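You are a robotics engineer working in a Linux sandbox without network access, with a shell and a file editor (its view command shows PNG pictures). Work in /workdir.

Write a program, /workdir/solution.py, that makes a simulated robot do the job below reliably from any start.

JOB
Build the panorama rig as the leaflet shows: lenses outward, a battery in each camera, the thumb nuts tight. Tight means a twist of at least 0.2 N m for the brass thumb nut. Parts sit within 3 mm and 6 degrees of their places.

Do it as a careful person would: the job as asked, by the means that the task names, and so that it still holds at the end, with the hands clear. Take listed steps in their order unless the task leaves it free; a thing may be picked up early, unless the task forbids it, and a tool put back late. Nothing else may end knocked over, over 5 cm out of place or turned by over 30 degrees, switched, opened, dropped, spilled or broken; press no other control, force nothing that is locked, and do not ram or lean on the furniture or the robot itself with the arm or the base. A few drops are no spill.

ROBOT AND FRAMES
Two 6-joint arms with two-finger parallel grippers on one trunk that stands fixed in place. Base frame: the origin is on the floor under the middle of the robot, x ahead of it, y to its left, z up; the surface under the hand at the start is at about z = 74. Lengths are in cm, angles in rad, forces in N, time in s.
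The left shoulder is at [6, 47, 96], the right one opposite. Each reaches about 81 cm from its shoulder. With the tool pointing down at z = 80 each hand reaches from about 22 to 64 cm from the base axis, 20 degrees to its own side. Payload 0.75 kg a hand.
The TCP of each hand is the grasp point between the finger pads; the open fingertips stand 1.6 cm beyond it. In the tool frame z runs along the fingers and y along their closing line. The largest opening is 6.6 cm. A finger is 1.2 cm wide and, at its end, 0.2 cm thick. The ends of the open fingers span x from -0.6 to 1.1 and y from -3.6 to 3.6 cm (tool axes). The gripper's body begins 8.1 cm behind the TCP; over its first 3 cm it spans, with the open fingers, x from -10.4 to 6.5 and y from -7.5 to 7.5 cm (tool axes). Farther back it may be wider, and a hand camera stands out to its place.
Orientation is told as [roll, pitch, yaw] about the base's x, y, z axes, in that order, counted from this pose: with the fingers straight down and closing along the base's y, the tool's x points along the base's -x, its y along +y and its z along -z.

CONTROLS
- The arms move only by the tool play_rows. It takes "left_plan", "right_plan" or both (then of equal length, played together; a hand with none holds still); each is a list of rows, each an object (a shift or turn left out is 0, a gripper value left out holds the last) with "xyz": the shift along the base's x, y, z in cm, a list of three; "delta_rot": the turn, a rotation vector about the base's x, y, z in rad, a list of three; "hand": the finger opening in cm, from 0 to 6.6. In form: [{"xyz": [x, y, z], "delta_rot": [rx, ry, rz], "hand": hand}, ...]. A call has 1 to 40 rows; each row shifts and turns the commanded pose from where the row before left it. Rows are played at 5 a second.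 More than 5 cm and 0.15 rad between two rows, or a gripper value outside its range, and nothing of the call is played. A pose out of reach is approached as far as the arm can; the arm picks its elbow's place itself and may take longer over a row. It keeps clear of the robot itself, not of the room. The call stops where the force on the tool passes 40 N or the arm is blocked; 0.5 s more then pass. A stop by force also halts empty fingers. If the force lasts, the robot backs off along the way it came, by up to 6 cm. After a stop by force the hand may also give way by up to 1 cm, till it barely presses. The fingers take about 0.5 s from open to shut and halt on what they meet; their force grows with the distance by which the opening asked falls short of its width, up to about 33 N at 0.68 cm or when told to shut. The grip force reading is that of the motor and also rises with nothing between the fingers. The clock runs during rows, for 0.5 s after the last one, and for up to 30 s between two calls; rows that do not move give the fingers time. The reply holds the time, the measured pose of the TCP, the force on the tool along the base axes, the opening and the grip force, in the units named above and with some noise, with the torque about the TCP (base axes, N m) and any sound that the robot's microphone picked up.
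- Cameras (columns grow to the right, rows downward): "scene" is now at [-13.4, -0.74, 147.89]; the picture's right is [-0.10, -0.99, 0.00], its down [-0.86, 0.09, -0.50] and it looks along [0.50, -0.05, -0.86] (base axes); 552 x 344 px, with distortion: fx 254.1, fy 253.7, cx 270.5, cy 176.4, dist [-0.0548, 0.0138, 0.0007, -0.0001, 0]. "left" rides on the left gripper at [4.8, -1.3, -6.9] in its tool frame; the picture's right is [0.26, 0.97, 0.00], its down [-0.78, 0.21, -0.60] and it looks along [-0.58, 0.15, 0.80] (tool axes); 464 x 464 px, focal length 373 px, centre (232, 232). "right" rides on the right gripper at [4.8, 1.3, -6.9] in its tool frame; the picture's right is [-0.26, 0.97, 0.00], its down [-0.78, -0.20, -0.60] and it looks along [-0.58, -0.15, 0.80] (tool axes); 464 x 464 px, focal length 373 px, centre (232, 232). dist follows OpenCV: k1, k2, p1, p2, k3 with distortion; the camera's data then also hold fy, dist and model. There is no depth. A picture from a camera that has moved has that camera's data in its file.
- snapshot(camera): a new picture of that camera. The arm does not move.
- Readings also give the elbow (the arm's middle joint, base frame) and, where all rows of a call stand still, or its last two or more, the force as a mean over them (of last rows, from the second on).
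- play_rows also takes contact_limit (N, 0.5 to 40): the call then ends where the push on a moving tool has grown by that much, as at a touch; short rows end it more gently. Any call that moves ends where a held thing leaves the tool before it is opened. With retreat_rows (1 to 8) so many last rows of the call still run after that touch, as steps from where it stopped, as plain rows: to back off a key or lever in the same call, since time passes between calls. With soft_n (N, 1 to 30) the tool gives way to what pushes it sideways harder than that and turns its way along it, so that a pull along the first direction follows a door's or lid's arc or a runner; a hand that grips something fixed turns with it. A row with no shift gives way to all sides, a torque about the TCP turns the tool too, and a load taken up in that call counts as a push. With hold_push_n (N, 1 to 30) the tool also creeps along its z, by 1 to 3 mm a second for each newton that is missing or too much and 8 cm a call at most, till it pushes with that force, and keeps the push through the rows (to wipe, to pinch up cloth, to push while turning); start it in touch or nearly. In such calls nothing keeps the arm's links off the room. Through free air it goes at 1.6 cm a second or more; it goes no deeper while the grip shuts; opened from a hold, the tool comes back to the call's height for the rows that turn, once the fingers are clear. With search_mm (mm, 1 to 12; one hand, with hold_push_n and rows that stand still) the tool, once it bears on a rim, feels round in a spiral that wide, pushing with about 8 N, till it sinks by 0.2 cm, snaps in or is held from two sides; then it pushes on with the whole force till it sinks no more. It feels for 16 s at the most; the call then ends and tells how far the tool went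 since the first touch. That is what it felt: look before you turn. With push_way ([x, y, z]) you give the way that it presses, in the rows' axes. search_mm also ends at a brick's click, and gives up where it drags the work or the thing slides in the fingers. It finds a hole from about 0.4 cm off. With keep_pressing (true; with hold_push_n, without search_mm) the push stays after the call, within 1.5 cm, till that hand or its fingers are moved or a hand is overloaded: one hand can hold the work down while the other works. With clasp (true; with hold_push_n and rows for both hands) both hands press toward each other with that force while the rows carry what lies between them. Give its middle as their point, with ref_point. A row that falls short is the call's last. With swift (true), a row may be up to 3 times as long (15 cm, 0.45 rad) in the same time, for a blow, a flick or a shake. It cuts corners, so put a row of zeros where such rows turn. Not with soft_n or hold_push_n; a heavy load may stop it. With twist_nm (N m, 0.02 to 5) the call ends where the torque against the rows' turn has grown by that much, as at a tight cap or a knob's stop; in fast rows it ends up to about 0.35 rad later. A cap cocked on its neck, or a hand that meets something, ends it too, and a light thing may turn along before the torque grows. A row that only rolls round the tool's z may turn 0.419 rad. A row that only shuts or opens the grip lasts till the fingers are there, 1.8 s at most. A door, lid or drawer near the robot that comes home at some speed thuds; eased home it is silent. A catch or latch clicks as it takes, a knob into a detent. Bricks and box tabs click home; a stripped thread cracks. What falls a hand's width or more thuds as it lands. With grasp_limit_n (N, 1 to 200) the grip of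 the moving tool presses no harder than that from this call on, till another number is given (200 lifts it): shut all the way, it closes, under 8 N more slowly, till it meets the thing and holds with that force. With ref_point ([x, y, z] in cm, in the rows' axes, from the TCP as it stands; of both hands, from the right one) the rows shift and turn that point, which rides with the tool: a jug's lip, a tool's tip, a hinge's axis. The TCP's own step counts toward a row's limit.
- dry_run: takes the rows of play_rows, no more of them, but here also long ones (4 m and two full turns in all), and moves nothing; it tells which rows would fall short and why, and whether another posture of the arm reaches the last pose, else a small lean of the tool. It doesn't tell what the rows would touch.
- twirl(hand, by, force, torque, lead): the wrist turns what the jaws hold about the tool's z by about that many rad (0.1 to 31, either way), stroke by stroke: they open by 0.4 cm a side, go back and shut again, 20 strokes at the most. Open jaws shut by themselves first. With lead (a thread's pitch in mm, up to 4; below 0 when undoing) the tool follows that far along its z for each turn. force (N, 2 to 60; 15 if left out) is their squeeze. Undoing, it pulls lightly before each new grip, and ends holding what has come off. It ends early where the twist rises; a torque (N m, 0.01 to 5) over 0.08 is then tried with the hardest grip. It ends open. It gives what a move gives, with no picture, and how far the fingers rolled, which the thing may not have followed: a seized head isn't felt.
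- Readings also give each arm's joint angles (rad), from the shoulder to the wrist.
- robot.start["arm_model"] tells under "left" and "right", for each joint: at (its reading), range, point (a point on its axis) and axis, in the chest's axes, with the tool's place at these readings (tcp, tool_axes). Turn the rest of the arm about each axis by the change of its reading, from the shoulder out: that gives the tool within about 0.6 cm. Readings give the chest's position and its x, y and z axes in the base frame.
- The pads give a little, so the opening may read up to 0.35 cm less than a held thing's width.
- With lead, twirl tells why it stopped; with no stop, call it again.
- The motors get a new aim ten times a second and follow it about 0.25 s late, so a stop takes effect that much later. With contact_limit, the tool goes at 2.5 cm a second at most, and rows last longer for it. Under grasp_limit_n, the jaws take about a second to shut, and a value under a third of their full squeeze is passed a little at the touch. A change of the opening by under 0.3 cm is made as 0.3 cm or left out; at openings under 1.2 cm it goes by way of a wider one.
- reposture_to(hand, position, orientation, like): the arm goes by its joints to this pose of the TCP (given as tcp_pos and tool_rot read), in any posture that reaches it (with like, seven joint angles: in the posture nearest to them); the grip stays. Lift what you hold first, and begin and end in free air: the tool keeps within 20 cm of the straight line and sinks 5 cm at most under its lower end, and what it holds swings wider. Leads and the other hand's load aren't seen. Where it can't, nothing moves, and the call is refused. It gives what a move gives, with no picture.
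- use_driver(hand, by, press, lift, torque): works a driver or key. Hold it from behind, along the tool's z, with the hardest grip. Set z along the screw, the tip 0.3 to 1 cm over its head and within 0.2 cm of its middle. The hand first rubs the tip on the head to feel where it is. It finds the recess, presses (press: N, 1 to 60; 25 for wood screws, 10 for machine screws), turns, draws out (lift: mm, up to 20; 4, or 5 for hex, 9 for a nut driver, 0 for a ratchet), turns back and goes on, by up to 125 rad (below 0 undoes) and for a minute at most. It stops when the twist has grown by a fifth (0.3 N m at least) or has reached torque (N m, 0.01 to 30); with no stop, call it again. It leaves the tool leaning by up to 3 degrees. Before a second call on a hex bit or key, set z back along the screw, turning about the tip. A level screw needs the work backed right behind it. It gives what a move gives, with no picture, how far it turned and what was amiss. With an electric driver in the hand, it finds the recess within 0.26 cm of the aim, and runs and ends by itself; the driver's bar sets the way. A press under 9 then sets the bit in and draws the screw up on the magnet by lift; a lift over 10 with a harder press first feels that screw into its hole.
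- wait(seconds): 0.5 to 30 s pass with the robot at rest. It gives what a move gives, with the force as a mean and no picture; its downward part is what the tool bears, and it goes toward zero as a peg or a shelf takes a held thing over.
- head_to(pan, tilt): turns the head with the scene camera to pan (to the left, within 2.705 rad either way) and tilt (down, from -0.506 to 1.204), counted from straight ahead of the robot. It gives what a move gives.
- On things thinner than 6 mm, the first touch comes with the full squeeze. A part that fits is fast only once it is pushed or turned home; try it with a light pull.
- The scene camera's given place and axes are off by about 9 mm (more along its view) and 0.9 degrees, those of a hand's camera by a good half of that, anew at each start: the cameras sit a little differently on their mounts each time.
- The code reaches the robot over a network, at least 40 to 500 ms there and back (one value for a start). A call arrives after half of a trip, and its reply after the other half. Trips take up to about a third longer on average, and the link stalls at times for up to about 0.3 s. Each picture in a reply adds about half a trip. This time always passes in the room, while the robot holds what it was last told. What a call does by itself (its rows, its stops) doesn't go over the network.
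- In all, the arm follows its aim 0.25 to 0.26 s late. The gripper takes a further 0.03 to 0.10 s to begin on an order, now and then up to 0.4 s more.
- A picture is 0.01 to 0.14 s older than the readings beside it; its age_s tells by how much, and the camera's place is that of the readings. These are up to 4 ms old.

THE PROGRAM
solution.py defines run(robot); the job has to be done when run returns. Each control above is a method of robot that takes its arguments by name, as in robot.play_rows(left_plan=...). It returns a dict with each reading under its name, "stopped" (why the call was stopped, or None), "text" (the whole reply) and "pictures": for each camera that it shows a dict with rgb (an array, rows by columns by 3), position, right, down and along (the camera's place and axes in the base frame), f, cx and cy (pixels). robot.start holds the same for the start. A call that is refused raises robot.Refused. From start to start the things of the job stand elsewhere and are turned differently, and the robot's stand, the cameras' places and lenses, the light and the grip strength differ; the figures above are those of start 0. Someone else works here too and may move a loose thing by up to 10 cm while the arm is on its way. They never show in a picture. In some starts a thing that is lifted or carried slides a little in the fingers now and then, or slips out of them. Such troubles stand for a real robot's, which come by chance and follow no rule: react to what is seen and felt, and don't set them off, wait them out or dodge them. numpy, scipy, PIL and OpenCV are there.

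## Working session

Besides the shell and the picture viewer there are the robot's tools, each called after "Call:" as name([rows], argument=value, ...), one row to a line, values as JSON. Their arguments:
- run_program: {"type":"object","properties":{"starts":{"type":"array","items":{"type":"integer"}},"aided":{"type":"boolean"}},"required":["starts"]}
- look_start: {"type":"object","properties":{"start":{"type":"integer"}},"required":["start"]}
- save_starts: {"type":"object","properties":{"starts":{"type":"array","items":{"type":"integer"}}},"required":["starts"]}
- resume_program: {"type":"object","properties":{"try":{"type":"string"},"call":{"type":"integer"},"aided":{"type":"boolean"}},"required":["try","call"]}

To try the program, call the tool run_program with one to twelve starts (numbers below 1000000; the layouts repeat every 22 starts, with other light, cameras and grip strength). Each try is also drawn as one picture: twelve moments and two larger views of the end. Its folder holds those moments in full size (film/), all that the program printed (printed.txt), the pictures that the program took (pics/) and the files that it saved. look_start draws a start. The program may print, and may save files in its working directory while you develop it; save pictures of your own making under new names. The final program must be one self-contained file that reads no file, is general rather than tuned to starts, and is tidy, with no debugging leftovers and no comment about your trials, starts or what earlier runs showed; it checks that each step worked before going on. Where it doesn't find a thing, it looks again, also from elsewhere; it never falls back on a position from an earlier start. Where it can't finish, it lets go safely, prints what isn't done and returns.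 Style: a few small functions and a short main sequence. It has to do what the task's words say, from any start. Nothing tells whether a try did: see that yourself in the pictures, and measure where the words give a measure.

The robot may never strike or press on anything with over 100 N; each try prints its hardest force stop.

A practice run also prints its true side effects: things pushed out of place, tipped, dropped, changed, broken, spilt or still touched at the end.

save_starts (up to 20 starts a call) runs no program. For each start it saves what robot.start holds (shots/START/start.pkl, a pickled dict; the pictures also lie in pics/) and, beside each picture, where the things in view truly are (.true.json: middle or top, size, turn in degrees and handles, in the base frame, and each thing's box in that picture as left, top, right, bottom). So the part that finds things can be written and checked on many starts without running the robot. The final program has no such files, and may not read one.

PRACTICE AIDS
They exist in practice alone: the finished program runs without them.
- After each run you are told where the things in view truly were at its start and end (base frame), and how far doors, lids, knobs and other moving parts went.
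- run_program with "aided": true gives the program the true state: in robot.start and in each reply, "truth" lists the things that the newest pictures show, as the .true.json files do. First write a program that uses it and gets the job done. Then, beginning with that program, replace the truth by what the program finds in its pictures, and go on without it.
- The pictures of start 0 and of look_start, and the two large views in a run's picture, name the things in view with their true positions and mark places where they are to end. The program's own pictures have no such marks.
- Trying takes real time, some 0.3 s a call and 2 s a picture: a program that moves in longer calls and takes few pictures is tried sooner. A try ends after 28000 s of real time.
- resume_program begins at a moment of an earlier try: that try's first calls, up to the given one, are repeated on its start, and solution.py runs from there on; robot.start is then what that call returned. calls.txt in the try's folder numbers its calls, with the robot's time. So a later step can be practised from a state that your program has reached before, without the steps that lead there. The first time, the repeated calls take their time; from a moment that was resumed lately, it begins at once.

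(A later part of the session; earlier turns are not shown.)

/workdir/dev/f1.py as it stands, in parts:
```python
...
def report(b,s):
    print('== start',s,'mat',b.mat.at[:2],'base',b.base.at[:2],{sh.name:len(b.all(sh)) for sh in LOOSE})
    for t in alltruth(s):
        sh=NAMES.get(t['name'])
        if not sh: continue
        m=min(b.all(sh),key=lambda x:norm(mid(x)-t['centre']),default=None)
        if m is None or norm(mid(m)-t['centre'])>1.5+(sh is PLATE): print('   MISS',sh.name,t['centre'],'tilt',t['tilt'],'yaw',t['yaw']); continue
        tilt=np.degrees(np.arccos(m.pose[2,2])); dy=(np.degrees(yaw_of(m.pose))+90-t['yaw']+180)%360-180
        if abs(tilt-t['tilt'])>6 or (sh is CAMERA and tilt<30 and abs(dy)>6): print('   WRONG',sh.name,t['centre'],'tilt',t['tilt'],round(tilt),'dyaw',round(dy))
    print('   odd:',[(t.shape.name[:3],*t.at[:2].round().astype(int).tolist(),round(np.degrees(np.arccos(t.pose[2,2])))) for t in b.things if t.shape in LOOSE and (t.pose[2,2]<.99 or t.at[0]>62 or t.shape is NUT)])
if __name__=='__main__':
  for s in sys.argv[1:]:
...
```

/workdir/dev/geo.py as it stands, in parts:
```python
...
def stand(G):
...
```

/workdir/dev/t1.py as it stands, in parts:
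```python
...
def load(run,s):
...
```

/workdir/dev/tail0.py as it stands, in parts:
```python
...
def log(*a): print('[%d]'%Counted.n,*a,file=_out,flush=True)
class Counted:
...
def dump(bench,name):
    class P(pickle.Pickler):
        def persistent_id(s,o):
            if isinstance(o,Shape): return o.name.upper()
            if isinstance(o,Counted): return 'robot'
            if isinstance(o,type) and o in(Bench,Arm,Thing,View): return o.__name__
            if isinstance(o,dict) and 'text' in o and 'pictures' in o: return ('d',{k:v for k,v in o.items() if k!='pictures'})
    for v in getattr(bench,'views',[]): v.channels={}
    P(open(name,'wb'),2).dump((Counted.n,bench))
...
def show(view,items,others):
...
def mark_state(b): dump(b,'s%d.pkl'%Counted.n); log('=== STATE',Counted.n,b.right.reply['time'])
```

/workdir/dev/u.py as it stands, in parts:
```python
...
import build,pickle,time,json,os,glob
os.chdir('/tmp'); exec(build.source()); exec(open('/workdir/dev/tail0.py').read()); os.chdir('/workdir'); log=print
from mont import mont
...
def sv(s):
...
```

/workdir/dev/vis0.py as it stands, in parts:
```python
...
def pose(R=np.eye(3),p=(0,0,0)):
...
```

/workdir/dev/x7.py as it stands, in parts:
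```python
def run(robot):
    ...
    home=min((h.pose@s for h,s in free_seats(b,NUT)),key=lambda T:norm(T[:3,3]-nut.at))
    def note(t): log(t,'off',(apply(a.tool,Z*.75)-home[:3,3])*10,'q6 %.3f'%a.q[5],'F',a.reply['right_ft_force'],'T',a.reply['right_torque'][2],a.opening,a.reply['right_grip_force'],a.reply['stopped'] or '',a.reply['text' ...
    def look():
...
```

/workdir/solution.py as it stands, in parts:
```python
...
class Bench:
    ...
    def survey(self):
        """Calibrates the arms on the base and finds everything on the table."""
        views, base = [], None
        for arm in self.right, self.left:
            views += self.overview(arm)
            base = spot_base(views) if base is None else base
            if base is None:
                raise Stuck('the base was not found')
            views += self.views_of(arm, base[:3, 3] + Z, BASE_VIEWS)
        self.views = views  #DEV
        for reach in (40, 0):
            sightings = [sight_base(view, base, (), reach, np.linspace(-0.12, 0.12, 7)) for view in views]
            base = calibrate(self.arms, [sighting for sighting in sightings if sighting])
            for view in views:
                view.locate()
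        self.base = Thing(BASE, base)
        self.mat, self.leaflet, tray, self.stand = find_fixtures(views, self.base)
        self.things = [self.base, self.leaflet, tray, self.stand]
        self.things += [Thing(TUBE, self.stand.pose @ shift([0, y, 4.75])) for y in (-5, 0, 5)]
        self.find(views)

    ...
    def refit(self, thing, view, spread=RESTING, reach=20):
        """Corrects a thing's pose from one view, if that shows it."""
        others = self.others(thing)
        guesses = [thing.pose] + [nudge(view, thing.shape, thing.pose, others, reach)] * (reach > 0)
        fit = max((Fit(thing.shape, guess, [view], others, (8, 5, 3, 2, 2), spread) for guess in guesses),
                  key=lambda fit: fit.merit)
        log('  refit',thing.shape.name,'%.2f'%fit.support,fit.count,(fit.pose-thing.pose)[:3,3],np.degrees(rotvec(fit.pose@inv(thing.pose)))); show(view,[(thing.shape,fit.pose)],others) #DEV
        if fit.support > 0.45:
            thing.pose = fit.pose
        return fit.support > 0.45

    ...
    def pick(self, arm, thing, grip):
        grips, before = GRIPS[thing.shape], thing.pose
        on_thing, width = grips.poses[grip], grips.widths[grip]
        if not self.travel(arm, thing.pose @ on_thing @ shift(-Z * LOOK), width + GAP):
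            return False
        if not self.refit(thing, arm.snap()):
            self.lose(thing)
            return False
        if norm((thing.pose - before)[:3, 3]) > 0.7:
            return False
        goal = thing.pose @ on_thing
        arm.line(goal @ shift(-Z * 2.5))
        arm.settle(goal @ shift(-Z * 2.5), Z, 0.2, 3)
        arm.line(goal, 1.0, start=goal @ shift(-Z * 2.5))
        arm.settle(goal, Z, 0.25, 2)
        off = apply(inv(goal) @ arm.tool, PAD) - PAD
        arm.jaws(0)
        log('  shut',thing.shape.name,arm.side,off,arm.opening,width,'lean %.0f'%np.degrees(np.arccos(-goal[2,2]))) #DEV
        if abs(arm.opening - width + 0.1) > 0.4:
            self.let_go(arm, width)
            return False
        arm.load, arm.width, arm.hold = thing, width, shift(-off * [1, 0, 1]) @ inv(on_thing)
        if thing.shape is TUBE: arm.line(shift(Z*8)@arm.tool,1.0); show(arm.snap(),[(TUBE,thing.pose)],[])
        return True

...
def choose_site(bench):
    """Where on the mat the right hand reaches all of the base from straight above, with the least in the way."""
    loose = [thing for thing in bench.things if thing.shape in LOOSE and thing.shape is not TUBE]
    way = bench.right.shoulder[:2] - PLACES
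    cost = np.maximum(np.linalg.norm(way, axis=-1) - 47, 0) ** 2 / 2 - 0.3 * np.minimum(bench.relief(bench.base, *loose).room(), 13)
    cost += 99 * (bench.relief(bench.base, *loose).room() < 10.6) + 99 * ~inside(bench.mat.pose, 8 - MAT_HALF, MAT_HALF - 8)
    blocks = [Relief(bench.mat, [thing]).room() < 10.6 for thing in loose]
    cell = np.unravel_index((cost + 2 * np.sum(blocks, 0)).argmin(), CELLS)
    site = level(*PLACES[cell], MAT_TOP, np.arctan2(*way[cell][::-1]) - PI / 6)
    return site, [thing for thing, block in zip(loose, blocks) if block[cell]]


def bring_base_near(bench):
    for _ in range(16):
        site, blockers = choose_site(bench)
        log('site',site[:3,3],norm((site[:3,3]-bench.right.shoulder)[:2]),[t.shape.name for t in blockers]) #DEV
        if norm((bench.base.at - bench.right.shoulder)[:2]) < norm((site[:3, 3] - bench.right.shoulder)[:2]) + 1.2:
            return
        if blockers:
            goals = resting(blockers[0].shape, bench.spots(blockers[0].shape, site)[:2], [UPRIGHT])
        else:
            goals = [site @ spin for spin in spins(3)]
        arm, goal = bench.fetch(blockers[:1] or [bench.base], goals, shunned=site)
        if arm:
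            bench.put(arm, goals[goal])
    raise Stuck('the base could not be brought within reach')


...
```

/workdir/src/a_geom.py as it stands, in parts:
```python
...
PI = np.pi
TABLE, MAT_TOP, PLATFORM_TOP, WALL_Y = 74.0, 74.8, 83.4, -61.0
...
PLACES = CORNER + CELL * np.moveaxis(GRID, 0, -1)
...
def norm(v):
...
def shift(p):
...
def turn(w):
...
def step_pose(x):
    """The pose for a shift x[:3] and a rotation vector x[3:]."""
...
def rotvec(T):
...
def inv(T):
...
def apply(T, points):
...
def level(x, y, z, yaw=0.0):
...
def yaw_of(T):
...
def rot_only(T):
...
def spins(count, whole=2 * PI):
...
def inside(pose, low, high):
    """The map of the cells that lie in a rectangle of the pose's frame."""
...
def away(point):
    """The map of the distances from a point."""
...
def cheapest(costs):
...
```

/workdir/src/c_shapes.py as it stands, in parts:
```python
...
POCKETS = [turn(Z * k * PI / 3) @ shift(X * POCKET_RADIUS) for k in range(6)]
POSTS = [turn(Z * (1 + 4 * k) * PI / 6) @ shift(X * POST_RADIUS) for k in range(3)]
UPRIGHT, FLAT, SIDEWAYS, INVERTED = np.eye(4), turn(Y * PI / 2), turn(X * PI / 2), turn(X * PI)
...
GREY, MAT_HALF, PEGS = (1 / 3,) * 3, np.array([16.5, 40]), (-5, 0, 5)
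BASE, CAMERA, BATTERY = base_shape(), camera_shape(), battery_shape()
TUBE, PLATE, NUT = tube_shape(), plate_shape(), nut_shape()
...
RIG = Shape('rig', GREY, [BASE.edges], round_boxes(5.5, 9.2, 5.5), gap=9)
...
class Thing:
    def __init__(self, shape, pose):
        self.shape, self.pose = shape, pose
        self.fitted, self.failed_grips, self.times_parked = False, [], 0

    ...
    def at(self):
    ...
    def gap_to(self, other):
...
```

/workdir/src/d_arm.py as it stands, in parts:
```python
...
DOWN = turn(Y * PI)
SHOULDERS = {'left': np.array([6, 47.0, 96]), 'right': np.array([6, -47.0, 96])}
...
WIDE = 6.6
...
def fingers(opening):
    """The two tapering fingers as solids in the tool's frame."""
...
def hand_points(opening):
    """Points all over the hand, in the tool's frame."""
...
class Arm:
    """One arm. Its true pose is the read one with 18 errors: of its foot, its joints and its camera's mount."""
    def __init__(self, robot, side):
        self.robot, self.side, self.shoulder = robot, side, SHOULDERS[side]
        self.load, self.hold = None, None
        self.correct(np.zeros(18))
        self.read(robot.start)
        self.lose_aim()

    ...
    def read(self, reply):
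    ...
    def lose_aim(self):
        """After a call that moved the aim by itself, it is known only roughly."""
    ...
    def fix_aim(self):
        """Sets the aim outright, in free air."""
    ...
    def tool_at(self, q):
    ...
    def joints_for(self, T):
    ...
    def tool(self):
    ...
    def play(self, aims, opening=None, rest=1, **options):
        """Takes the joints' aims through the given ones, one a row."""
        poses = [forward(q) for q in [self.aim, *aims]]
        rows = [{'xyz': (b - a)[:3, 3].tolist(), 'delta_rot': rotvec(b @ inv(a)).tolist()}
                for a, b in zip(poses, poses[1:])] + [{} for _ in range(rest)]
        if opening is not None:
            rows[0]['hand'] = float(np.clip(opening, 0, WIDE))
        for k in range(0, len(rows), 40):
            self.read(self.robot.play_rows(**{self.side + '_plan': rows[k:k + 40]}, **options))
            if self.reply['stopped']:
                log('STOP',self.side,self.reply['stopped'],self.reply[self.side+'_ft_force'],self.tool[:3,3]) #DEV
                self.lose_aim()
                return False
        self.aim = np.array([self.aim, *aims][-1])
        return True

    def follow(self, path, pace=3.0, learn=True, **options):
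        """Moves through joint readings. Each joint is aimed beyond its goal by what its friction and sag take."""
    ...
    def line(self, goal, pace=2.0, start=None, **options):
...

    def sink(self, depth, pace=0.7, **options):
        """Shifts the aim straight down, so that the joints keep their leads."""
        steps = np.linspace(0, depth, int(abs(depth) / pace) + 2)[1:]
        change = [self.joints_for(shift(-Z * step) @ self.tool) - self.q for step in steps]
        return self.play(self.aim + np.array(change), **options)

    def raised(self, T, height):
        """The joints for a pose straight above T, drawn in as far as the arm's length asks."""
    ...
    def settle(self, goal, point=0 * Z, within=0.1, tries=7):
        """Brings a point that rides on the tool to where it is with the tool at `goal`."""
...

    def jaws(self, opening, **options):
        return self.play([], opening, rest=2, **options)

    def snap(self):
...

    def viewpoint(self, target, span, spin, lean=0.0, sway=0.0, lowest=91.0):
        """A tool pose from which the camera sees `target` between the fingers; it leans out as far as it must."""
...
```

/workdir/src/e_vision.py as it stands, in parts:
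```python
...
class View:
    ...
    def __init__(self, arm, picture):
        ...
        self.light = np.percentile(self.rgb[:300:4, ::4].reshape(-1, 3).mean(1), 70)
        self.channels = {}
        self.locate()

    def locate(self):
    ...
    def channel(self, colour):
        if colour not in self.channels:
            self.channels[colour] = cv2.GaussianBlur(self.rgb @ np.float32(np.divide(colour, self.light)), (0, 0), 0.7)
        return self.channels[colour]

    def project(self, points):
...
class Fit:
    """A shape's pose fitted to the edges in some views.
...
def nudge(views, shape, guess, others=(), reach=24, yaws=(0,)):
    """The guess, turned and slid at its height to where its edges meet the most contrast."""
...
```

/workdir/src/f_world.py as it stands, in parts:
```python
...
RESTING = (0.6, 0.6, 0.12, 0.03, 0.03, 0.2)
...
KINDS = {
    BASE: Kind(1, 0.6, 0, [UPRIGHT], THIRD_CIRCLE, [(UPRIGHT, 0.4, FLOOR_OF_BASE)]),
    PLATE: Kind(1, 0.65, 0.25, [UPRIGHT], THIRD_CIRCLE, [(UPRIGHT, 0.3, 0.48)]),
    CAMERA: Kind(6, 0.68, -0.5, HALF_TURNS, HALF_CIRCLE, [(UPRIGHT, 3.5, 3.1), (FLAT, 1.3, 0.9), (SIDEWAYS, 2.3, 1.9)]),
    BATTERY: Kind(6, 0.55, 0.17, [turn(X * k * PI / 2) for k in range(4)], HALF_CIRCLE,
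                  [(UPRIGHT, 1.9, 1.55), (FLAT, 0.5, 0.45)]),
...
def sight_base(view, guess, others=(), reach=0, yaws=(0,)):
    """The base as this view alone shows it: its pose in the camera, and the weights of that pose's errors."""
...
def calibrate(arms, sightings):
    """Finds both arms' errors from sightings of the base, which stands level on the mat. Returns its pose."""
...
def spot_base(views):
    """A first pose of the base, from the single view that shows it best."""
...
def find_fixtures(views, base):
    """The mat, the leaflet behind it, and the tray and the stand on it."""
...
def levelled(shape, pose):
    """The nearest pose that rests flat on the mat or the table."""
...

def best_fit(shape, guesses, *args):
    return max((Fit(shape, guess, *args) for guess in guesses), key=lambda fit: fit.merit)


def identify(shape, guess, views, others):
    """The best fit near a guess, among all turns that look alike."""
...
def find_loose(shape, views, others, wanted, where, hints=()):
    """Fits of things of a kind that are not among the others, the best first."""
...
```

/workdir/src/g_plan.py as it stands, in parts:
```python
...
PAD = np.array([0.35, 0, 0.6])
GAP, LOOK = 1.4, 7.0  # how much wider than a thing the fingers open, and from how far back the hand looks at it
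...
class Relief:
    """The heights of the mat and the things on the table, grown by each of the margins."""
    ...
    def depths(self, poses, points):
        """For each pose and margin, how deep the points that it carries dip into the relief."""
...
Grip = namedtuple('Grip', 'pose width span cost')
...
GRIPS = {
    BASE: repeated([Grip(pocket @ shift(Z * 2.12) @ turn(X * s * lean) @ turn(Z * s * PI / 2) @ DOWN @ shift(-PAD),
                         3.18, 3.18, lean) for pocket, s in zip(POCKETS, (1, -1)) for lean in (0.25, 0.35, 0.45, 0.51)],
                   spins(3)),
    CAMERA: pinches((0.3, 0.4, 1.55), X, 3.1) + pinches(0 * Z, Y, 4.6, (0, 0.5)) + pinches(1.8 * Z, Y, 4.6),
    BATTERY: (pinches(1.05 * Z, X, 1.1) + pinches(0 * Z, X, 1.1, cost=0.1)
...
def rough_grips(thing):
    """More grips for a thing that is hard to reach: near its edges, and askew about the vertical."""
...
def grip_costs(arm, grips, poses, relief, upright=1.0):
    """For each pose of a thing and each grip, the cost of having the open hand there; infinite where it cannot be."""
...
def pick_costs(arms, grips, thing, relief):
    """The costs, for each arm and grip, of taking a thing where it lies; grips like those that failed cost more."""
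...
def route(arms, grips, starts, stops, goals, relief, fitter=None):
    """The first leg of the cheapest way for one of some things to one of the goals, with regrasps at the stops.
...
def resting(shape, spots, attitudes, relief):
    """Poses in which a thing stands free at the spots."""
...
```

```bash
cd /workdir && python3 - <<'EOF'
def sub(f,a,b,n=1):
    s=open(f).read(); assert a in s,(f,a); open(f,'w').write(s.replace(a,b,n))
sub('src/e_vision.py',"""        self.channels = {}
""","""        self.colour, self.mixed = None, None
""")
sub('src/e_vision.py',"""        if colour not in self.channels:
            self.channels[colour] = cv2.GaussianBlur(self.rgb @ np.float32(np.divide(colour, self.light)), (0, 0), 0.7)
        return self.channels[colour]
""","""        if colour != self.colour:
            self.colour = colour
            self.mixed = cv2.GaussianBlur(self.rgb @ np.float32(np.divide(colour, self.light)), (0, 0), 0.7)
        return self.mixed
""")
sub('src/f_world.py','''def best_fit(shape, guesses, *args):
    return max((Fit(shape, guess, *args) for guess in guesses), key=lambda fit: fit.merit)
''','''def best_fit(shape, guesses, *args, favour=0.0):
    """The best of the fits from some guesses; the first has a head start of `favour` in support."""
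    fits = [Fit(shape, guess, *args) for guess in guesses]
    return max(fits, key=lambda fit: fit.merit + favour * fit.count * (fit is fits[0]))
''')
sub('src/d_arm.py','''        self.load, self.hold = None, None
''','''        self.load, self.hold, self.width = None, None, 0.0
''')
sub('src/d_arm.py','''    def sink(self, depth, pace=0.7, **options):
        """Shifts the aim straight down, so that the joints keep their leads."""
        steps = np.linspace(0, depth, int(abs(depth) / pace) + 2)[1:]
        change = [self.joints_for(shift(-Z * step) @ self.tool) - self.q for step in steps]
        return self.play(self.aim + np.array(change), **options)
''','''    def sink(self, depth, spin=0.0, **options):
        """Shifts the aim straight down and spins the wrist, so that the joints keep their leads."""
        count = int(max(abs(depth) / 0.7, abs(spin) / 0.39)) + 1
        aims = [self.aim + self.joints_for(shift(-Z * depth * part) @ self.tool) - self.q + np.eye(6)[5] * spin * part
                for part in np.arange(1, count + 1) / count]
        return self.play(aims, **options)
''')
sub('src/d_arm.py','''lean=0.0, sway=0.0, lowest=91.0):''','''lean, sway, lowest):''')
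sub('src/d_arm.py','''    def jaws(self''','''    def twist(self):
        return self.reply[self.side + '_torque'][2]

    def jaws(self''')
sub('dev/tail0.py',"v.channels={}","v.colour=v.mixed=None")
EOF
cat > src/h_skills.py <<'EOF'

# ---------------------------------------------------------------- the bench: moving, looking, picking and putting

HOMES = {'left': level(30, 38, 100) @ DOWN, 'right': level(30, -38, 100) @ DOWN}
OVERVIEW = {'right': [(37, -46), (60, -46), (59, -19), (35, -16)], 'left': [(35, 32), (60, 33), (62, 10), (36, 8)]}
# Ways to look at a place: the distance, and the tool's spin, lean and sway.
BASE_VIEWS = [(22, -2.5, 0.6, 0), (26, -1.5, 0, 0.35), (24, -1.5, 0.3, -0.3), (28, 0, -0.2, 0), (24, 1.5, 0.3, 0.3),
              (26, 1.5, 0, -0.35), (22, 2.5, 0.6, 0)]
CLOSE_VIEWS = [(28, -2.2, 0, 0), (19, -1.3, 0, 0), (19, 0, 0, 0), (19, 1.3, 0, 0), (28, 2.2, 0, 0)]
HANDOVER = np.array([38.0, -2.0])
STABLE = {BASE: [], CAMERA: [UPRIGHT, inv(FLAT), SIDEWAYS, inv(SIDEWAYS)], BATTERY: [UPRIGHT, FLAT, SIDEWAYS],
          TUBE: [UPRIGHT], PLATE: [UPRIGHT], NUT: [UPRIGHT, SIDEWAYS]}


class Stuck(Exception):
    pass


class Bench:
    """Both arms, and what is known to stand on the table."""

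    def __init__(self, robot):
        self.left, self.right = self.arms = [Arm(robot, side) for side in SHOULDERS]
        self.mat, self.table, self.site, self.things = None, None, None, []

    def others(self, *skipped):
        return [thing for thing in self.things if thing not in skipped]

    def all(self, shape, fitted=False):
        return [thing for thing in self.things if thing.shape is shape and thing.fitted == fitted]

    def clutter(self):
        return [thing for shape in (PLATE, CAMERA, BATTERY, NUT) for thing in self.all(shape)]

    def missing(self, shape):
        return KINDS[shape].count - sum(thing.shape is shape for thing in self.things)

    def required(self, shape):
        """The loose things of a kind, of which there has to be one."""
        if not self.all(shape):
            self.search()
        if not self.all(shape):
            raise Stuck(f'a {shape.name} was not found')
        return self.all(shape)

    @property
    def base(self):
        return self.required(BASE)[0]

    def relief(self, *skipped):
        return Relief(self.mat, self.others(*skipped))

    def travel(self, arm, goal, opening=None, land=True):
        """Up, across and down to the goal, no higher than the things on the way ask. The other arm makes room."""
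        for other in self.arms:
            if other is not arm and norm((other.tool - HOMES[other.side])[:3, 3]) > 5 and goal is not HOMES[arm.side]:
                self.travel(other, HOMES[other.side])
        start, end = arm.tool, arm.joints_for(goal)
        count = int(max(np.abs(end - arm.q).max() / 0.11, norm((goal - start)[:3, 3]) / 1.5)) + 2
        poses = np.array([arm.tool_at(q) for q in np.linspace(arm.q, end, count)])
        points = hand_points(max(arm.opening, opening or 0))
        if arm.load:
            points = np.vstack([points, apply(arm.hold, arm.load.shape.points)])
        lowest = (poses[:, 2, :3] @ points.T).min(1) + poses[:, 2, 3]
        needs = 88 - lowest
        if self.mat:
            needs = np.maximum(self.relief(arm.load).depths(poses, points)[:, -1] + 0.6, MAT_TOP + 1.6 - lowest)
        needs = np.max([np.r_[needs[1:], 0], needs, np.r_[0, needs[:-1]]], 0)
        heights = np.minimum(np.maximum.accumulate(needs), np.maximum.accumulate(needs[::-1])[::-1])
        if heights[0] > 0.3 and not arm.follow([arm.raised(start, h) for h in np.arange(heights[0], 0, -1.5)[::-1]], 1.5):
            return False
        if arm.adrift:
            arm.fix_aim()
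        if not arm.follow([arm.raised(T, h) for T, h in zip(poses, heights)][1:], opening=opening):
            return False
        descent = [arm.raised(goal, h) for h in np.arange(0, heights[-1], 1.5)[::-1]]
        return not land or heights[-1] < 0.1 or arm.follow(descent, 1.5)

    def views_of(self, arm, target, ways):
        goals = [arm.viewpoint(np.array(target), *way, 85 if self.mat else 91) for way in ways]
        return [arm.snap() for goal in goals if goal is not None and self.travel(arm, goal, WIDE, not self.mat)]

    def overview(self, arm, spins=(-1.9, 0, 1.9)):
        return [view for k, place in enumerate(OVERVIEW[arm.side])
                for view in self.views_of(arm, (*place, 76), [(32, spin, 0, 0) for spin in spins[::1 - 2 * (k % 2)]])]

    def survey(self):
        """Calibrates the arms on the base and finds everything on the table."""
        views, base = self.overview(self.right), None
        base = spot_base(views)
        if base is not None:
            views += self.views_of(self.right, base[:3, 3] + Z, BASE_VIEWS)
        views += self.overview(self.left)
        if base is None:
            base = spot_base(views + self.overview(self.right, (-1, 1)))
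            if base is None:
                raise Stuck('the base was not found')
            views += self.views_of(self.right, base[:3, 3] + Z, BASE_VIEWS)
        views += self.views_of(self.left, base[:3, 3] + Z, BASE_VIEWS)
        for reach in (40, 0):
            sightings = [sight_base(view, base, (), reach, np.linspace(-0.12, 0.12, 7)) for view in views]
            if not any(sightings):
                raise Stuck('the base was not seen well enough')
            base = calibrate(self.arms, [sighting for sighting in sightings if sighting])
            for view in views:
                view.locate()
        self.site, self.things = base, [Thing(BASE, base)]
        self.mat, leaflet, tray, stand = find_fixtures(views, self.base)
        self.things += [leaflet, tray, stand] + [Thing(TUBE, stand.pose @ shift([0, y, 4.75])) for y in PEGS]
        self.table = inside(self.mat.pose, (-21, -61), (45, 61)) & ~inside(leaflet.pose, (0, -22), (40, 22))
        self.search(views)

    def find(self, views, inspected, lost):
        """Adds the missing things that the views show, and returns the places of doubtful ones."""
        doubtful = []
        for shape in filter(self.missing, KINDS):
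            hints = [lost.pose] if lost and lost.shape is shape else []
            for fit in find_loose(shape, views, self.things, self.missing(shape), self.table, hints):
                thing = Thing(shape, fit.pose)
                seen_closely = any(norm((thing.at - place)[:2]) < 4 for place in inspected)
                if self.missing(shape) and all(thing.gap_to(other) > -0.4 for other in self.things):
                    if fit.support > (0.47 if seen_closely else KINDS[shape].sure):
                        self.things.append(thing)
                    elif not seen_closely:
                        doubtful.append(thing)
        return [thing.at for thing in doubtful if self.missing(thing.shape)]

    def search(self, views=(), lost=None):
        """Looks for what is missing: closely where a thing was lost and at doubtful finds, then all over the table."""
        views, inspected, sweeps = list(views), [], [self.right, self.left]
        places = self.find(views, inspected, lost) if views else [lost.at] if lost else []
        while any(map(self.missing, KINDS)):
            place = places[0] if places else (lost or self.mat).at
            log('search',{s.name:self.missing(s) for s in KINDS if self.missing(s)},places[:3]) #DEV
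            if places and len(inspected) < 7 - 2 * len(sweeps):
                inspected.append(place)
                arm = min(self.arms, key=lambda arm: norm(arm.shoulder - place))
                views += self.views_of(arm, (*place[:2], 76), CLOSE_VIEWS)
            elif sweeps:
                sweeps.sort(key=lambda arm: norm(arm.shoulder - place))
                views += self.overview(sweeps.pop(0), (-2.3, -0.8, 0.8, 2.3))
            else:
                return
            places = self.find(views, inspected, lost)

    def lose(self, thing):
        log('LOST',thing.shape.name,thing.at) #DEV
        self.things.remove(thing)
        self.search(lost=thing)

    def refit(self, thing, view, spread=RESTING, reach=30, twins=(UPRIGHT,), least=0.5):
        """Corrects a thing's pose from one view, if that shows it."""
        others = self.others(thing)
        guesses = [thing.pose] + ([nudge([view], thing.shape, thing.pose, others, reach)] if reach else [])
        fit = best_fit(thing.shape, guesses, [view], others, (8, 5, 3, 2, 2), spread, favour=0.02)
        if len(twins) > 1:
            fit = best_fit(thing.shape, [fit.pose @ twin for twin in twins], [view], others, (5, 3, 2), spread, favour=0.12)
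        log('  refit',thing.shape.name,'%.2f'%fit.support,fit.count,(fit.pose-thing.pose)[:3,3],np.degrees(rotvec(fit.pose@inv(thing.pose)))); show(view,[(thing.shape,fit.pose)],others) #DEV
        if fit.support > least:
            self.place(thing, fit.pose)
        return fit.support > least

    def place(self, thing, pose):
        """Takes note of a thing's pose; with the base goes all that is built on it."""
        change = pose @ inv(thing.pose)
        for part in self.things:
            if part is thing or (part.fitted and thing.shape is BASE):
                part.pose = change @ part.pose

    def holding(self, arm):
        """Whether the load is still between the fingers; if it isn't, it is looked for."""
        thing = arm.load
        if arm.opening < arm.width - 0.45:
            arm.load = None
            self.lose(thing)
        return arm.load is not None

    def regard(self, arm):
        """Corrects how the load lies in the fingers. Returns the view, if it showed the load."""
        thing, view = arm.load, arm.snap()
        slips = [step_pose([x, 0, z, 0, 0, 0]) for z in (0, -0.5, 0.5, 1, 1.6) for x in (0, -0.6, 0.6)]
        for swings in [0], [0, -0.25, 0.25, -0.5, 0.5]:
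            guesses = [view.tool @ slip @ shift(PAD) @ turn(Y * swing) @ shift(-PAD) @ arm.hold
                       for swing in swings for slip in slips]
            fit = best_fit(thing.shape, guesses, [view], (), (12, 8, 5, 3, 2, 2), (0.4, 0.12, 0.4, 0.02, 0.12, 0.02),
                           view.tool, favour=0.08)
            if fit.support > 0.55:
                break
        log('  hold',thing.shape.name,'%.2f'%fit.support,fit.count,(inv(view.tool)@fit.pose-arm.hold)[:3,3],np.degrees(rotvec(inv(view.tool)@fit.pose@inv(arm.hold))),arm.opening); show(view,[(thing.shape,fit.pose)],[]) #DEV
        if fit.support < 0.4:
            return None
        thing.pose, arm.hold = fit.pose, inv(view.tool) @ fit.pose
        return view

    def pick(self, thing, arm, grip):
        """Looks at a thing from close by and takes it, unless it lies otherwise than was planned for."""
        planned = thing.pose @ grip.pose
        if not self.travel(arm, planned @ shift(-Z * LOOK), grip.span + GAP):
            thing.failed_grips.append(grip)
            return False
        if not self.refit(thing, arm.snap(), twins=KINDS[thing.shape].twins):
            self.lose(thing)
            return False
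        goal = thing.pose @ grip.pose
        if norm((goal - planned)[:3, 3]) > 0.7 or norm(rotvec(inv(planned) @ goal)) > 0.2:
            return False
        near = goal @ shift(-Z * 2.5)
        if arm.line(near):
            arm.settle(near, Z, 0.2, 3)
            if arm.line(goal, 1.0, start=near) and arm.settle(goal, Z, 0.25, 2):
                off = apply(inv(goal) @ arm.tool, PAD) - PAD
                arm.jaws(0, grasp_limit_n=200)
                log('  shut',thing.shape.name,arm.side,off,arm.opening,grip[1:],'lean %.0f'%np.degrees(np.arccos(-goal[2,2]))) #DEV
                if grip.width - 0.45 < arm.opening < grip.span + 0.3:
                    arm.load, arm.width, arm.hold = thing, grip.width, shift(-off * [1, 0, 1]) @ inv(grip.pose)
                    return True
        log('MISSED',thing.shape.name,apply(inv(goal) @ arm.tool, PAD) - PAD,arm.reply[arm.side+'_ft_force']) #DEV
        thing.failed_grips.append(grip)
        self.let_go(arm, grip.span)
        return False

    def let_go(self, arm, span=0.0):
        arm.load = None
        arm.jaws((span or arm.opening + 0.1) + GAP)
        arm.line(arm.tool @ shift(-Z * LOOK), 1.5)

    def carry(self, arm, pose):
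        """Takes the load to a pose. Returns whether it is still held."""
        for _ in range(3):
            arrived = self.travel(arm, pose @ inv(arm.hold))
            if not arrived:
                arm.play([], rest=2)
            if not self.holding(arm) or arrived:
                break
        return arm.load is not None

    def put(self, arm, pose):
        thing = arm.load
        if self.carry(arm, shift(Z * 1.8) @ pose):
            self.regard(arm)
            goal = pose @ inv(arm.hold)
            if arm.line(shift(Z * 0.7) @ goal, 1.0):
                arm.line(shift(Z * -0.3) @ goal, 0.5, learn=False)
            log('  down',(thing.pose-pose)[:3,3]) #DEV
            self.let_go(arm)
            thing.pose = shift((thing.at - pose[:3, 3]) * [1, 1, 0]) @ pose
            if not self.refit(thing, arm.snap()):
                self.lose(thing)

    def set_down(self, arm):
        """Puts the load on a free place, as it is held."""
        thing, relief = arm.load, self.relief(arm.load)
        poses = resting(thing.shape, self.spots(thing.shape, 2), [rot_only(levelled(thing.shape, thing.pose))], relief)
        costs = grip_costs(arm, [Grip(inv(arm.hold), arm.width, arm.width, 0)], poses, relief)
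        if np.isinf(costs).all():
            raise Stuck(f'no place was found for the {thing.shape.name}')
        self.put(arm, poses[costs.argmin()])

    def spots(self, shape, handovers=0):
        """Free flat places for a thing: a handy one for each arm, and some that both arms reach."""
        relief, foot = self.relief(), shape.size - (shape is CAMERA)
        room, (left, right) = relief.room(), (away(arm.shoulder) for arm in self.arms)
        on_mat = inside(self.mat.pose, min(foot, 3) - MAT_HALF, MAT_HALF - min(foot, 3))
        free = on_mat | ~inside(self.mat.pose, -MAT_HALF - foot - 1.5, MAT_HALF + foot + 1.5)
        free &= inside(self.mat.pose, (-14, -53), (40, 53)) & (room > foot + 1) & (away(self.site[:, 3]) > foot + 10.5)
        crowding = 2 * ~on_mat - 1.5 * np.minimum(room, foot + 5)
        hindrance = 2 * np.maximum(foot + 15 - away(self.site[:, 3]), 0) + 2 * np.maximum(foot + 10 - away(HANDOVER), 0)
        wishes = [hindrance + np.abs(right - 45) / 2, hindrance + np.abs(left - 48) / 2]
        spots = []
        for wish in wishes + [left + 5 * np.maximum(right - 56, 0)] * handovers:
            cell = cheapest(np.where(free, wish + crowding, np.inf))
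            spots += [np.r_[PLACES[cell], relief.floor[cell]]] if free[cell] else []
            free &= away(PLACES[cell]) > 3.5
        return spots

    def park(self, thing):
        """Takes a thing by any grip to a handy place, lying as it does. Returns whether there was a way to try."""
        grips, relief = GRIPS[thing.shape] + rough_grips(thing), self.relief(thing)
        picks = pick_costs(self.arms, grips, thing, relief)
        few = np.argsort(picks.min(0))[:200]
        goals = resting(thing.shape, self.spots(thing.shape), [rot_only(thing.pose)], relief)
        leg = route(self.arms, [grips[k] for k in few], [(thing, picks[:, few])], [], goals, relief) if goals else None
        if leg: log('park',thing.shape.name,thing.at,leg.arm.side,'->',leg.pose[:3,3],leg.grip[1:]) #DEV
        if leg and self.pick(*leg[:3]):
            thing.times_parked += 1
            self.put(leg.arm, leg.pose)
        return leg is not None

    def make_way(self, things):
        """Parks one of some things that no good grip takes, or else a neighbour of theirs."""
        def gap(thing):
            return min(norm(thing.at - other.at) for other in things)

        near = [thing for thing in self.clutter() if gap(thing) < 22 and thing.times_parked < 4]
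        if not any(map(self.park, sorted(near, key=lambda thing: gap(thing) + 6 * thing.times_parked))):
            raise Stuck(f'no way was found to take a {things[0].shape.name}')

    def fetch(self, things, goals, fitter=None):
        """Does one leg of the way of one of the things to one of the goals.

        The last leg is returned, with the thing still in the hand.
        """
        shape, relief = things[0].shape, self.relief(*things[:len(things) == 1])
        starts = [(thing, pick_costs(self.arms, GRIPS[shape], thing, self.relief(thing))) for thing in things]
        stops = resting(shape, self.spots(shape, 3), STABLE[shape], self.relief())
        leg = route(self.arms, GRIPS[shape], starts, stops, goals, relief, fitter)
        if leg: log('leg',shape.name,leg.thing.at,leg.arm.side,'->',leg.pose[:3,3],leg.goal) #DEV
        if leg is None:
            self.make_way(things)
        elif self.pick(*leg[:3]):
            if leg.goal is not None:
                return leg
            self.put(leg.arm, leg.pose)
        return None

    def withdraw(self):
        """Sets down what is held and takes both hands clear."""
        for arm in self.arms:
            try:
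                if arm.load:
                    self.set_down(arm)
                self.travel(arm, HOMES[arm.side])
            except (Stuck, arm.robot.Refused) as trouble:
                print(f'The {arm.side} hand could not withdraw: {trouble}')

EOF
cat > src/i_job.py <<'EOF'

# ---------------------------------------------------------------- the job

# For each kind, in the leaflet's order: its host, its seats there, the turns that sit alike, how far it goes in, and
# how far above its seat the fingers let it go. A nut's seat is where the thread begins.
Joint = namedtuple('Joint', 'host seats twins depth short')
JOINTS = {
    CAMERA: Joint(BASE, [pocket @ shift(Z * 4.3) for pocket in POCKETS], [UPRIGHT], 1.05, 0),
    BATTERY: Joint(CAMERA, [shift(Z * 2.4)], spins(2), 2.6, 1.1),
    TUBE: Joint(BASE, [post @ shift(Z * 4.625) for post in POSTS],
                [spin @ flip for spin in spins(8) for flip in (UPRIGHT, INVERTED)], 9.425, 1.6),
    PLATE: Joint(BASE, [level(0, 0, 8.375, PI / 6)], spins(3), 1.925, 0),
    NUT: Joint(BASE, [post @ shift(Z * 10.3) for post in POSTS], spins(8), 1.0, 0.1),
}
FIXED, SEATED = (0.2, 0.2, 0.12, 0.006, 0.006, 0.02), (0.15, 0.15, 0.6, 0.03, 0.03, 0.05)
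NUT_GRIP, NUT_OPENING, TIGHT = DOWN @ shift([-0.05, 0, -0.85]), 3.8, 0.33


def choose_site(bench):
    """Where on the mat the right hand reaches all of the base from straight above, with the least in the way."""
    room, reach = bench.relief(bench.base, *bench.clutter()).room(), away(bench.right.shoulder)
    cost = np.maximum(reach - 47, 0) ** 2 / 2 - 0.3 * np.minimum(room, 13) + np.maximum(24 - away(HANDOVER), 0)
    cost += 99 * (room < 10.6) + 99 * ~inside(bench.mat.pose, 8 - MAT_HALF, MAT_HALF - 8)
    for thing in bench.clutter():
        cost += np.interp(Relief(bench.mat, [thing]).room(), (10.5, 10.6, 14), (2, 1, 0))
    place = PLACES[cheapest(cost)]
    return level(*place, MAT_TOP, np.arctan2(*(bench.right.shoulder[:2] - place)[::-1]) - PI / 6)


def in_the_way(bench, thing):
    """Whether a thing lies on the site, or where the built rig would keep the hands from it."""
    rig, fixtures = Thing(RIG, bench.site), bench.others(bench.base, *bench.clutter())
    before, after = (pick_costs(bench.arms, GRIPS[thing.shape], thing, Relief(bench.mat, fixtures + more)).min()
                     for more in ([], [rig]))
    return thing.gap_to(rig) < 1.2 or after > before + 1.5


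def prepare_site(bench):
    """Clears the site and brings the base there."""
    bench.site = choose_site(bench)
    log('site',bench.site[:3,3],norm((bench.site[:3,3]-bench.right.shoulder)[:2])) #DEV
    for _ in range(20):
        near = [thing for thing in bench.clutter() if norm(thing.at - bench.site[:3, 3]) < 25 and not thing.times_parked]
        if any(bench.park(thing) for thing in near if in_the_way(bench, thing)):
            continue
        if norm(bench.base.at - bench.site[:3, 3]) < 2:
            return
        leg = bench.fetch([bench.base], [bench.site @ spin for spin in spins(3)])
        if leg:
            bench.put(leg.arm, leg.pose)
    raise Stuck('the base could not be brought within reach')


def free_seats(bench, shape):
    hosts = [bench.base] if JOINTS[shape].host is BASE else bench.all(JOINTS[shape].host, True)
    return [(host, seat) for host in hosts for seat in JOINTS[shape].seats
            if all(norm(thing.at - (host.pose @ seat)[:3, 3]) > 1.5 for thing in bench.all(shape, True))]


def install(bench, shape):
    """Fills every seat for a kind of part."""
    joint = JOINTS[shape]
    for _ in range(15 + 6 * KINDS[shape].count):
        mark_state(bench) #DEV
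        seats = [(host, seat @ twin) for host, seat in free_seats(bench, shape) for twin in joint.twins]
        if not seats:
            return
        goals = [shift(Z * joint.short) @ host.pose @ seat for host, seat in seats]
        leg = bench.fetch(bench.required(shape), goals, bench.right)
        if leg:
            insert(bench, leg, *seats[leg.goal])
    raise Stuck(f'a {shape.name} would not go into its place')


def insert(bench, leg, host, seat):
    """Puts the held thing into a seat; if it won't go in, it is set down again."""
    thing, arm, joint = leg.thing, leg.arm, JOINTS[leg.thing.shape]
    for attempt in range(4):
        if not bench.carry(arm, shift(Z * (joint.depth + 2)) @ host.pose @ seat):
            return
        view = bench.regard(arm)
        if view is None:
            break
        bench.refit(host, view, FIXED, 0, least=0.4)
        if enter(arm, host.pose @ seat, joint, feel=attempt > 0):
            bench.let_go(arm)
            thing.pose = host.pose @ seat
            check_seated(bench, arm, thing)
            return
        if not bench.holding(arm):
            return
    log('GAVE UP',thing.shape.name) #DEV
    thing.failed_grips.append(leg.grip)
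    bench.set_down(arm)


def enter(arm, home, joint, feel):
    """Lowers the load into its seat, feeling for the mouth if asked to. Returns whether it went in."""
    lowest = apply(rot_only(home), arm.load.shape.points)[:, 2].min()
    tip = apply(arm.hold @ inv(home), home[:3, 3] + Z * lowest)
    ready, way = shift(Z * (joint.depth + 0.4)) @ home @ inv(arm.hold), joint.depth - joint.short

    def sunk():
        return apply(ready, tip)[2] - 0.4 - apply(arm.tool, tip)[2]

    def note(tag): log('   ',tag,'mm',(apply(arm.tool,tip)-apply(ready,tip)+Z*.4)*10,'rot',np.degrees(rotvec(arm.tool@inv(ready))),'F',arm.reply['right_ft_force'],(arm.reply['stopped'] or '')[25:110]) #DEV
    if not arm.line(ready, 1.0):
        return False
    arm.settle(ready, tip, 0.12, 5)
    note('ready') #DEV
    arm.line(shift(-Z * 1.4) @ ready, 0.4, start=ready, learn=False)
    note('peck') #DEV
    if sunk() < 0.55 and feel:
        arm.play([], rest=3, hold_push_n=6, search_mm=4, push_way=[0, 0, -1])
        arm.lose_aim()
        note('search') #DEV
    reached = 1.0
    for depth in sorted({min(2.0, way), way}):
        if sunk() < reached - 0.45:
            return False
        if sunk() < depth + 0.1:
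            arm.sink(depth + 0.2 - sunk())
            note('down') #DEV
        reached = depth
    return sunk() > way - 0.45


def check_seated(bench, arm, thing):
    """A thing counts as fitted once it is seen in its seat."""
    home, view = thing.pose, arm.snap()
    if not bench.refit(thing, view, SEATED, 0, least=0.4):
        bench.lose(thing)
        return
    thing.fitted = norm(thing.at - home[:3, 3]) < 0.45 and thing.pose[:3, 2] @ home[:3, 2] > np.cos(0.1)
    if not thing.fitted: log('NOT SEATED') #DEV


def follow_rig(bench):
    """Finds the rig anew by its plate, since turning a nut may shift it."""
    plate = bench.all(PLATE, True)[0]
    views = bench.views_of(bench.right, plate.at, [(22, -1.5, 0, 0), (22, 0, 0, 0)])
    fit = identify(PLATE, plate.pose, views, bench.others(plate))
    log('rig %.2f'%fit.support,(fit.pose-plate.pose)[:3,3],np.degrees(rotvec(fit.pose@inv(plate.pose)))) #DEV
    if fit.support > 0.5:
        changes = [fit.pose @ spin @ inv(plate.pose) for spin in spins(3)]
        change = min(changes, key=lambda T: abs(yaw_of(T)))
        base = change @ bench.base.pose
        bench.place(bench.base, level(*base[:2, 3], bench.base.at[2], yaw_of(base)))


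def wrench(arm, idle):
    """Turns the gripped nut on in small steps. Returns whether its twist rose to tight."""
    twists = []
    while len(twists) < 14 and sum(twist > 0.15 for twist in twists) < 8:
        arm.sink(0, 0.04, rest=3)
        twists.append(arm.twist() - idle)
        if min(twists[-1], np.mean(twists[-2:]) + 0.04) > TIGHT:
            break
    log('    wrench',np.array(twists)) #DEV
    return np.mean(twists[-2:]) > 0.26


def tighten(bench, nut):
    """Runs a nut down with a light grip that slips once it is seated, then twists it tight with a firm one."""
    arm, bears = bench.right, False
    above = arm.joints_for(shift(nut.at + Z * 4) @ NUT_GRIP)
    if not bench.travel(arm, arm.tool_at(np.r_[above[:5], -2.7]), NUT_OPENING):
        return False
    arm.sink(0, 0.3, rest=4)
    idle, heights = arm.twist(), [np.inf]
    for _ in range(16):
        arm.sink(0, -2.75 - arm.q[5])
        if not bench.refit(nut, arm.snap(), (0.2, 0.2, 0.15, 0.02, 0.02, 0.01), 40, least=0.4):
            return False
        bears, heights = bears or nut.at[2] > heights[-1] - 0.03, heights + [nut.at[2]]
        goal = shift(nut.at) @ turn(Z * yaw_of(arm.tool @ DOWN)) @ NUT_GRIP
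        if arm.tool[2, 3] > goal[2, 3] + 1:
            arm.line(goal, 1.0)
        arm.settle(goal, Z, 0.12, 3)
        arm.jaws(0, grasp_limit_n=200 if bears else 8)
        log('    grip',(apply(inv(goal)@arm.tool,Z)-Z)*10,arm.opening,bears,'idle',idle) #DEV
        if not 2.25 < arm.opening < 2.8:
            arm.jaws(NUT_OPENING, grasp_limit_n=200)
            return False
        if bears:
            if wrench(arm, idle):
                arm.jaws(NUT_OPENING)
                return True
            arm.jaws(NUT_OPENING)
            arm.jaws(0, grasp_limit_n=8)
        arm.sink(0.08, 2.75 - arm.q[5], rest=4)
        bears = arm.twist() > idle + 0.08
        log('    stroke',arm.twist(),arm.reply['right_ft_force']) #DEV
        arm.jaws(NUT_OPENING, grasp_limit_n=200)
    return False


def tighten_nuts(bench):
    for _ in range(8):
        slack = [nut for nut in bench.all(NUT, True) if not nut.tight]
        if not slack:
            return
        follow_rig(bench)
        mark_state(bench) #DEV
        slack[0].tight = tighten(bench, slack[0])
        bench.let_go(bench.right, NUT_OPENING - GAP)
    raise Stuck('a nut would not come tight')


def undone(bench):
    """What is left to do, in words."""
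    counts = [(KINDS[shape].count - len(bench.all(shape, True)), f'{shape.name}(s) to fit') for shape in JOINTS]
    counts.append((KINDS[NUT].count - sum(nut.tight for nut in bench.all(NUT, True)), 'nut(s) to tighten'))
    return ', '.join(f'{count} {what}' for count, what in counts if count)


def run(robot):
    robot=Counted(robot) #DEV
    bench = Bench(robot)
    try:
        bench.survey()
        mark_state(bench) #DEV
        prepare_site(bench)
        for shape in JOINTS:
            install(bench, shape)
        tighten_nuts(bench)
    except (Stuck, robot.Refused) as trouble:
        print(f'Stopped: {trouble}')
    bench.withdraw()
    print(f'Not done: {undone(bench)}' if undone(bench) else 'The rig is built and its nuts are tight.')
    log('END',undone(bench)) #DEV
EOF
sed -i 's/self.fitted, self.failed_grips, self.times_parked = False, \[\], 0/self.fitted, self.tight, self.failed_grips, self.times_parked = False, False, [], 0/' src/c_shapes.py
cat > dev/f2.py <<'EOF'
from f1 import *
import u
def upgrade(b):
    d=b.__dict__; d.pop('base',None)
    for t in b.things+[b.mat]: t.tight,t.failed_grips,t.times_parked=False,[],0
    for v in d.get('views',[]): v.colour=None
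    for a in b.arms: a.width=0
    b.site=b.base.pose; b.table=inside(b.mat.pose,(-21,-61),(45,61))&~inside(b.leaflet.pose,(0,-22),(40,22)); return b
if __name__=='__main__':
  for s in sys.argv[1:]:
    b=upgrade(sv(s)); b.things=b.others(*b.clutter()); L=[]
    u.log=lambda *a:L.append(a); t0=time.process_time()
    d=b.find(b.views,[],None); print('doubt',s,np.round(d).tolist())
    if d: b.find(b.views,d,None)
    report(b,s)
    print('   %.0fs'%(time.process_time()-t0),' '.join(n[:3]+':'+','.join('%d'%(100*a[3]) for a in L if a[1]==n) for n in('plate','camera','battery','nut')),flush=True)
    del b.views; dump(b,f'/workdir/dev/w{s}.pkl')
EOF
sed -i 's/for sh in LOOSE/for sh in (PLATE,CAMERA,BATTERY,NUT)/; s/^    print(.   odd.*$//' dev/f1.py
(python3 dev/f2.py 0 1 2 3 4 5 6 7 8 9 > /tmp/a.txt 2>&1 &  python3 dev/f2.py 10 11 12 13 14 15 16 17 18 19 > /tmp/b.txt 2>&1; wait); cat /tmp/a.txt /tmp/b.txt | grep -v "\[\]$" | sed "s/mat \[.*\] {/{/; s/{'plate': 1, 'camera': 6, 'battery': 6, 'nut': 3}/ok/"
```

```text
== start 0 ok
   9s pla:77 cam:82,86,80,90,44,39,85,80 bat:63,64,64,64,72,60 nut:78,77,83
== start 1 ok
   7s pla:88 cam:86,81,82,87,84,80 bat:62,65,71,68,61,56 nut:71,70,75
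== start 2 ok
   6s pla:74 cam:86,82,83,79,77,82 bat:62,71,67,71,63,60 nut:82,78,78
doubt 3 [[64.0, 25.0, 76.0]]
== start 3 ok
   11s pla:82 cam:83,86,69,73,78,77 bat:62,67,53,64,59,65,53 nut:69,72,64
doubt 4 [[53.0, 30.0, 76.0]]
== start 4 ok
   9s pla:88 cam:76,71,76,74,83,44,72 bat:74,65,54,76,67,69,54 nut:70,69,60
doubt 5 [[39.0, 30.0, 76.0]]
== start 5 ok
   11s pla:88 cam:78,81,75,84,85,85 bat:53,68,62,60,67,63,53 nut:72,72,66
== start 6 ok
   7s pla:83 cam:83,81,77,84,82,85 bat:67,56,64,71,64,73 nut:74,78,78
doubt 7 [[51.0, 30.0, 76.0], [59.0, 30.0, 76.0]]
== start 7 ok
   11s pla:87 cam:89,70,76,73,76,80 bat:56,56,66,53,63,50,53,50 nut:74,75,74
doubt 8 [[67.0, 33.0, 76.0]]
== start 8 ok
   MISS plate [53.5, -24.9, 76.2] tilt 0 yaw -70.0
   10s pla:83 cam:78,85,82,83,77,77 bat:59,68,70,50,60,62,50 nut:67,66,62
doubt 9 [[43.0, -53.0, 76.0]]
== start 9 ok
   6s pla:84 cam:76,82,83,75,75,80 bat:68,71,63,60,60,73 nut:72,49,61,49
doubt 10 [[43.0, 37.0, 77.0], [43.0, 39.0, 76.0]]
== start 10 ok
   10s pla:82 cam:82,70,75,87,69,76 bat:57,56,56,59,52,56,46,52,46 nut:71,67,63
== start 11 ok
   WRONG camera [51.9, 43.7, 75.5] tilt 80 86 dyaw 4
   7s pla:83 cam:90,79,79,33,85,80,77 bat:59,59,67,63,62,75 nut:71,61,72
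== start 12 ok
   7s pla:86 cam:79,79,77,75,74,81 bat:60,63,66,64,70,57 nut:64,65,64
== start 13 ok
   6s pla:83 cam:81,79,81,85,81,85 bat:61,70,64,66,76,74 nut:72,75,83
== start 14 ok
   6s pla:83 cam:77,80,75,86,79,80 bat:62,69,69,63,78,67 nut:78,75,67
doubt 15 [[29.0, 27.0, 77.0], [27.0, -19.0, 76.0], [39.0, 35.0, 76.0]]
== start 15 {'plate': 1, 'camera': 6, 'battery': 5, 'nut': 3}
   MISS battery [39.3, 35.3, 75.7] tilt 0 yaw 14.0
   10s pla:85 cam:76,79,75,89,81,76 bat:55,44,57,53,56,61,55,44,53 nut:68,66,72
== start 16 ok
   7s pla:80 cam:82,76,77,81,77,79 bat:59,60,61,64,66,62 nut:78,74,70
doubt 17 [[33.0, -13.0, 75.0]]
== start 17 ok
   8s pla:85 cam:87,84,76,84,46,81,82 bat:60,65,64,57,56,75 nut:76,75,59,59
== start 18 ok
   7s pla:86 cam:77,82,79,86,81,75 bat:60,60,65,65,66,62 nut:73,75,68
== start 19 ok
   7s pla:80 cam:70,86,87,77,84,79 bat:59,65,61,66,59,86 nut:81,84,79
```

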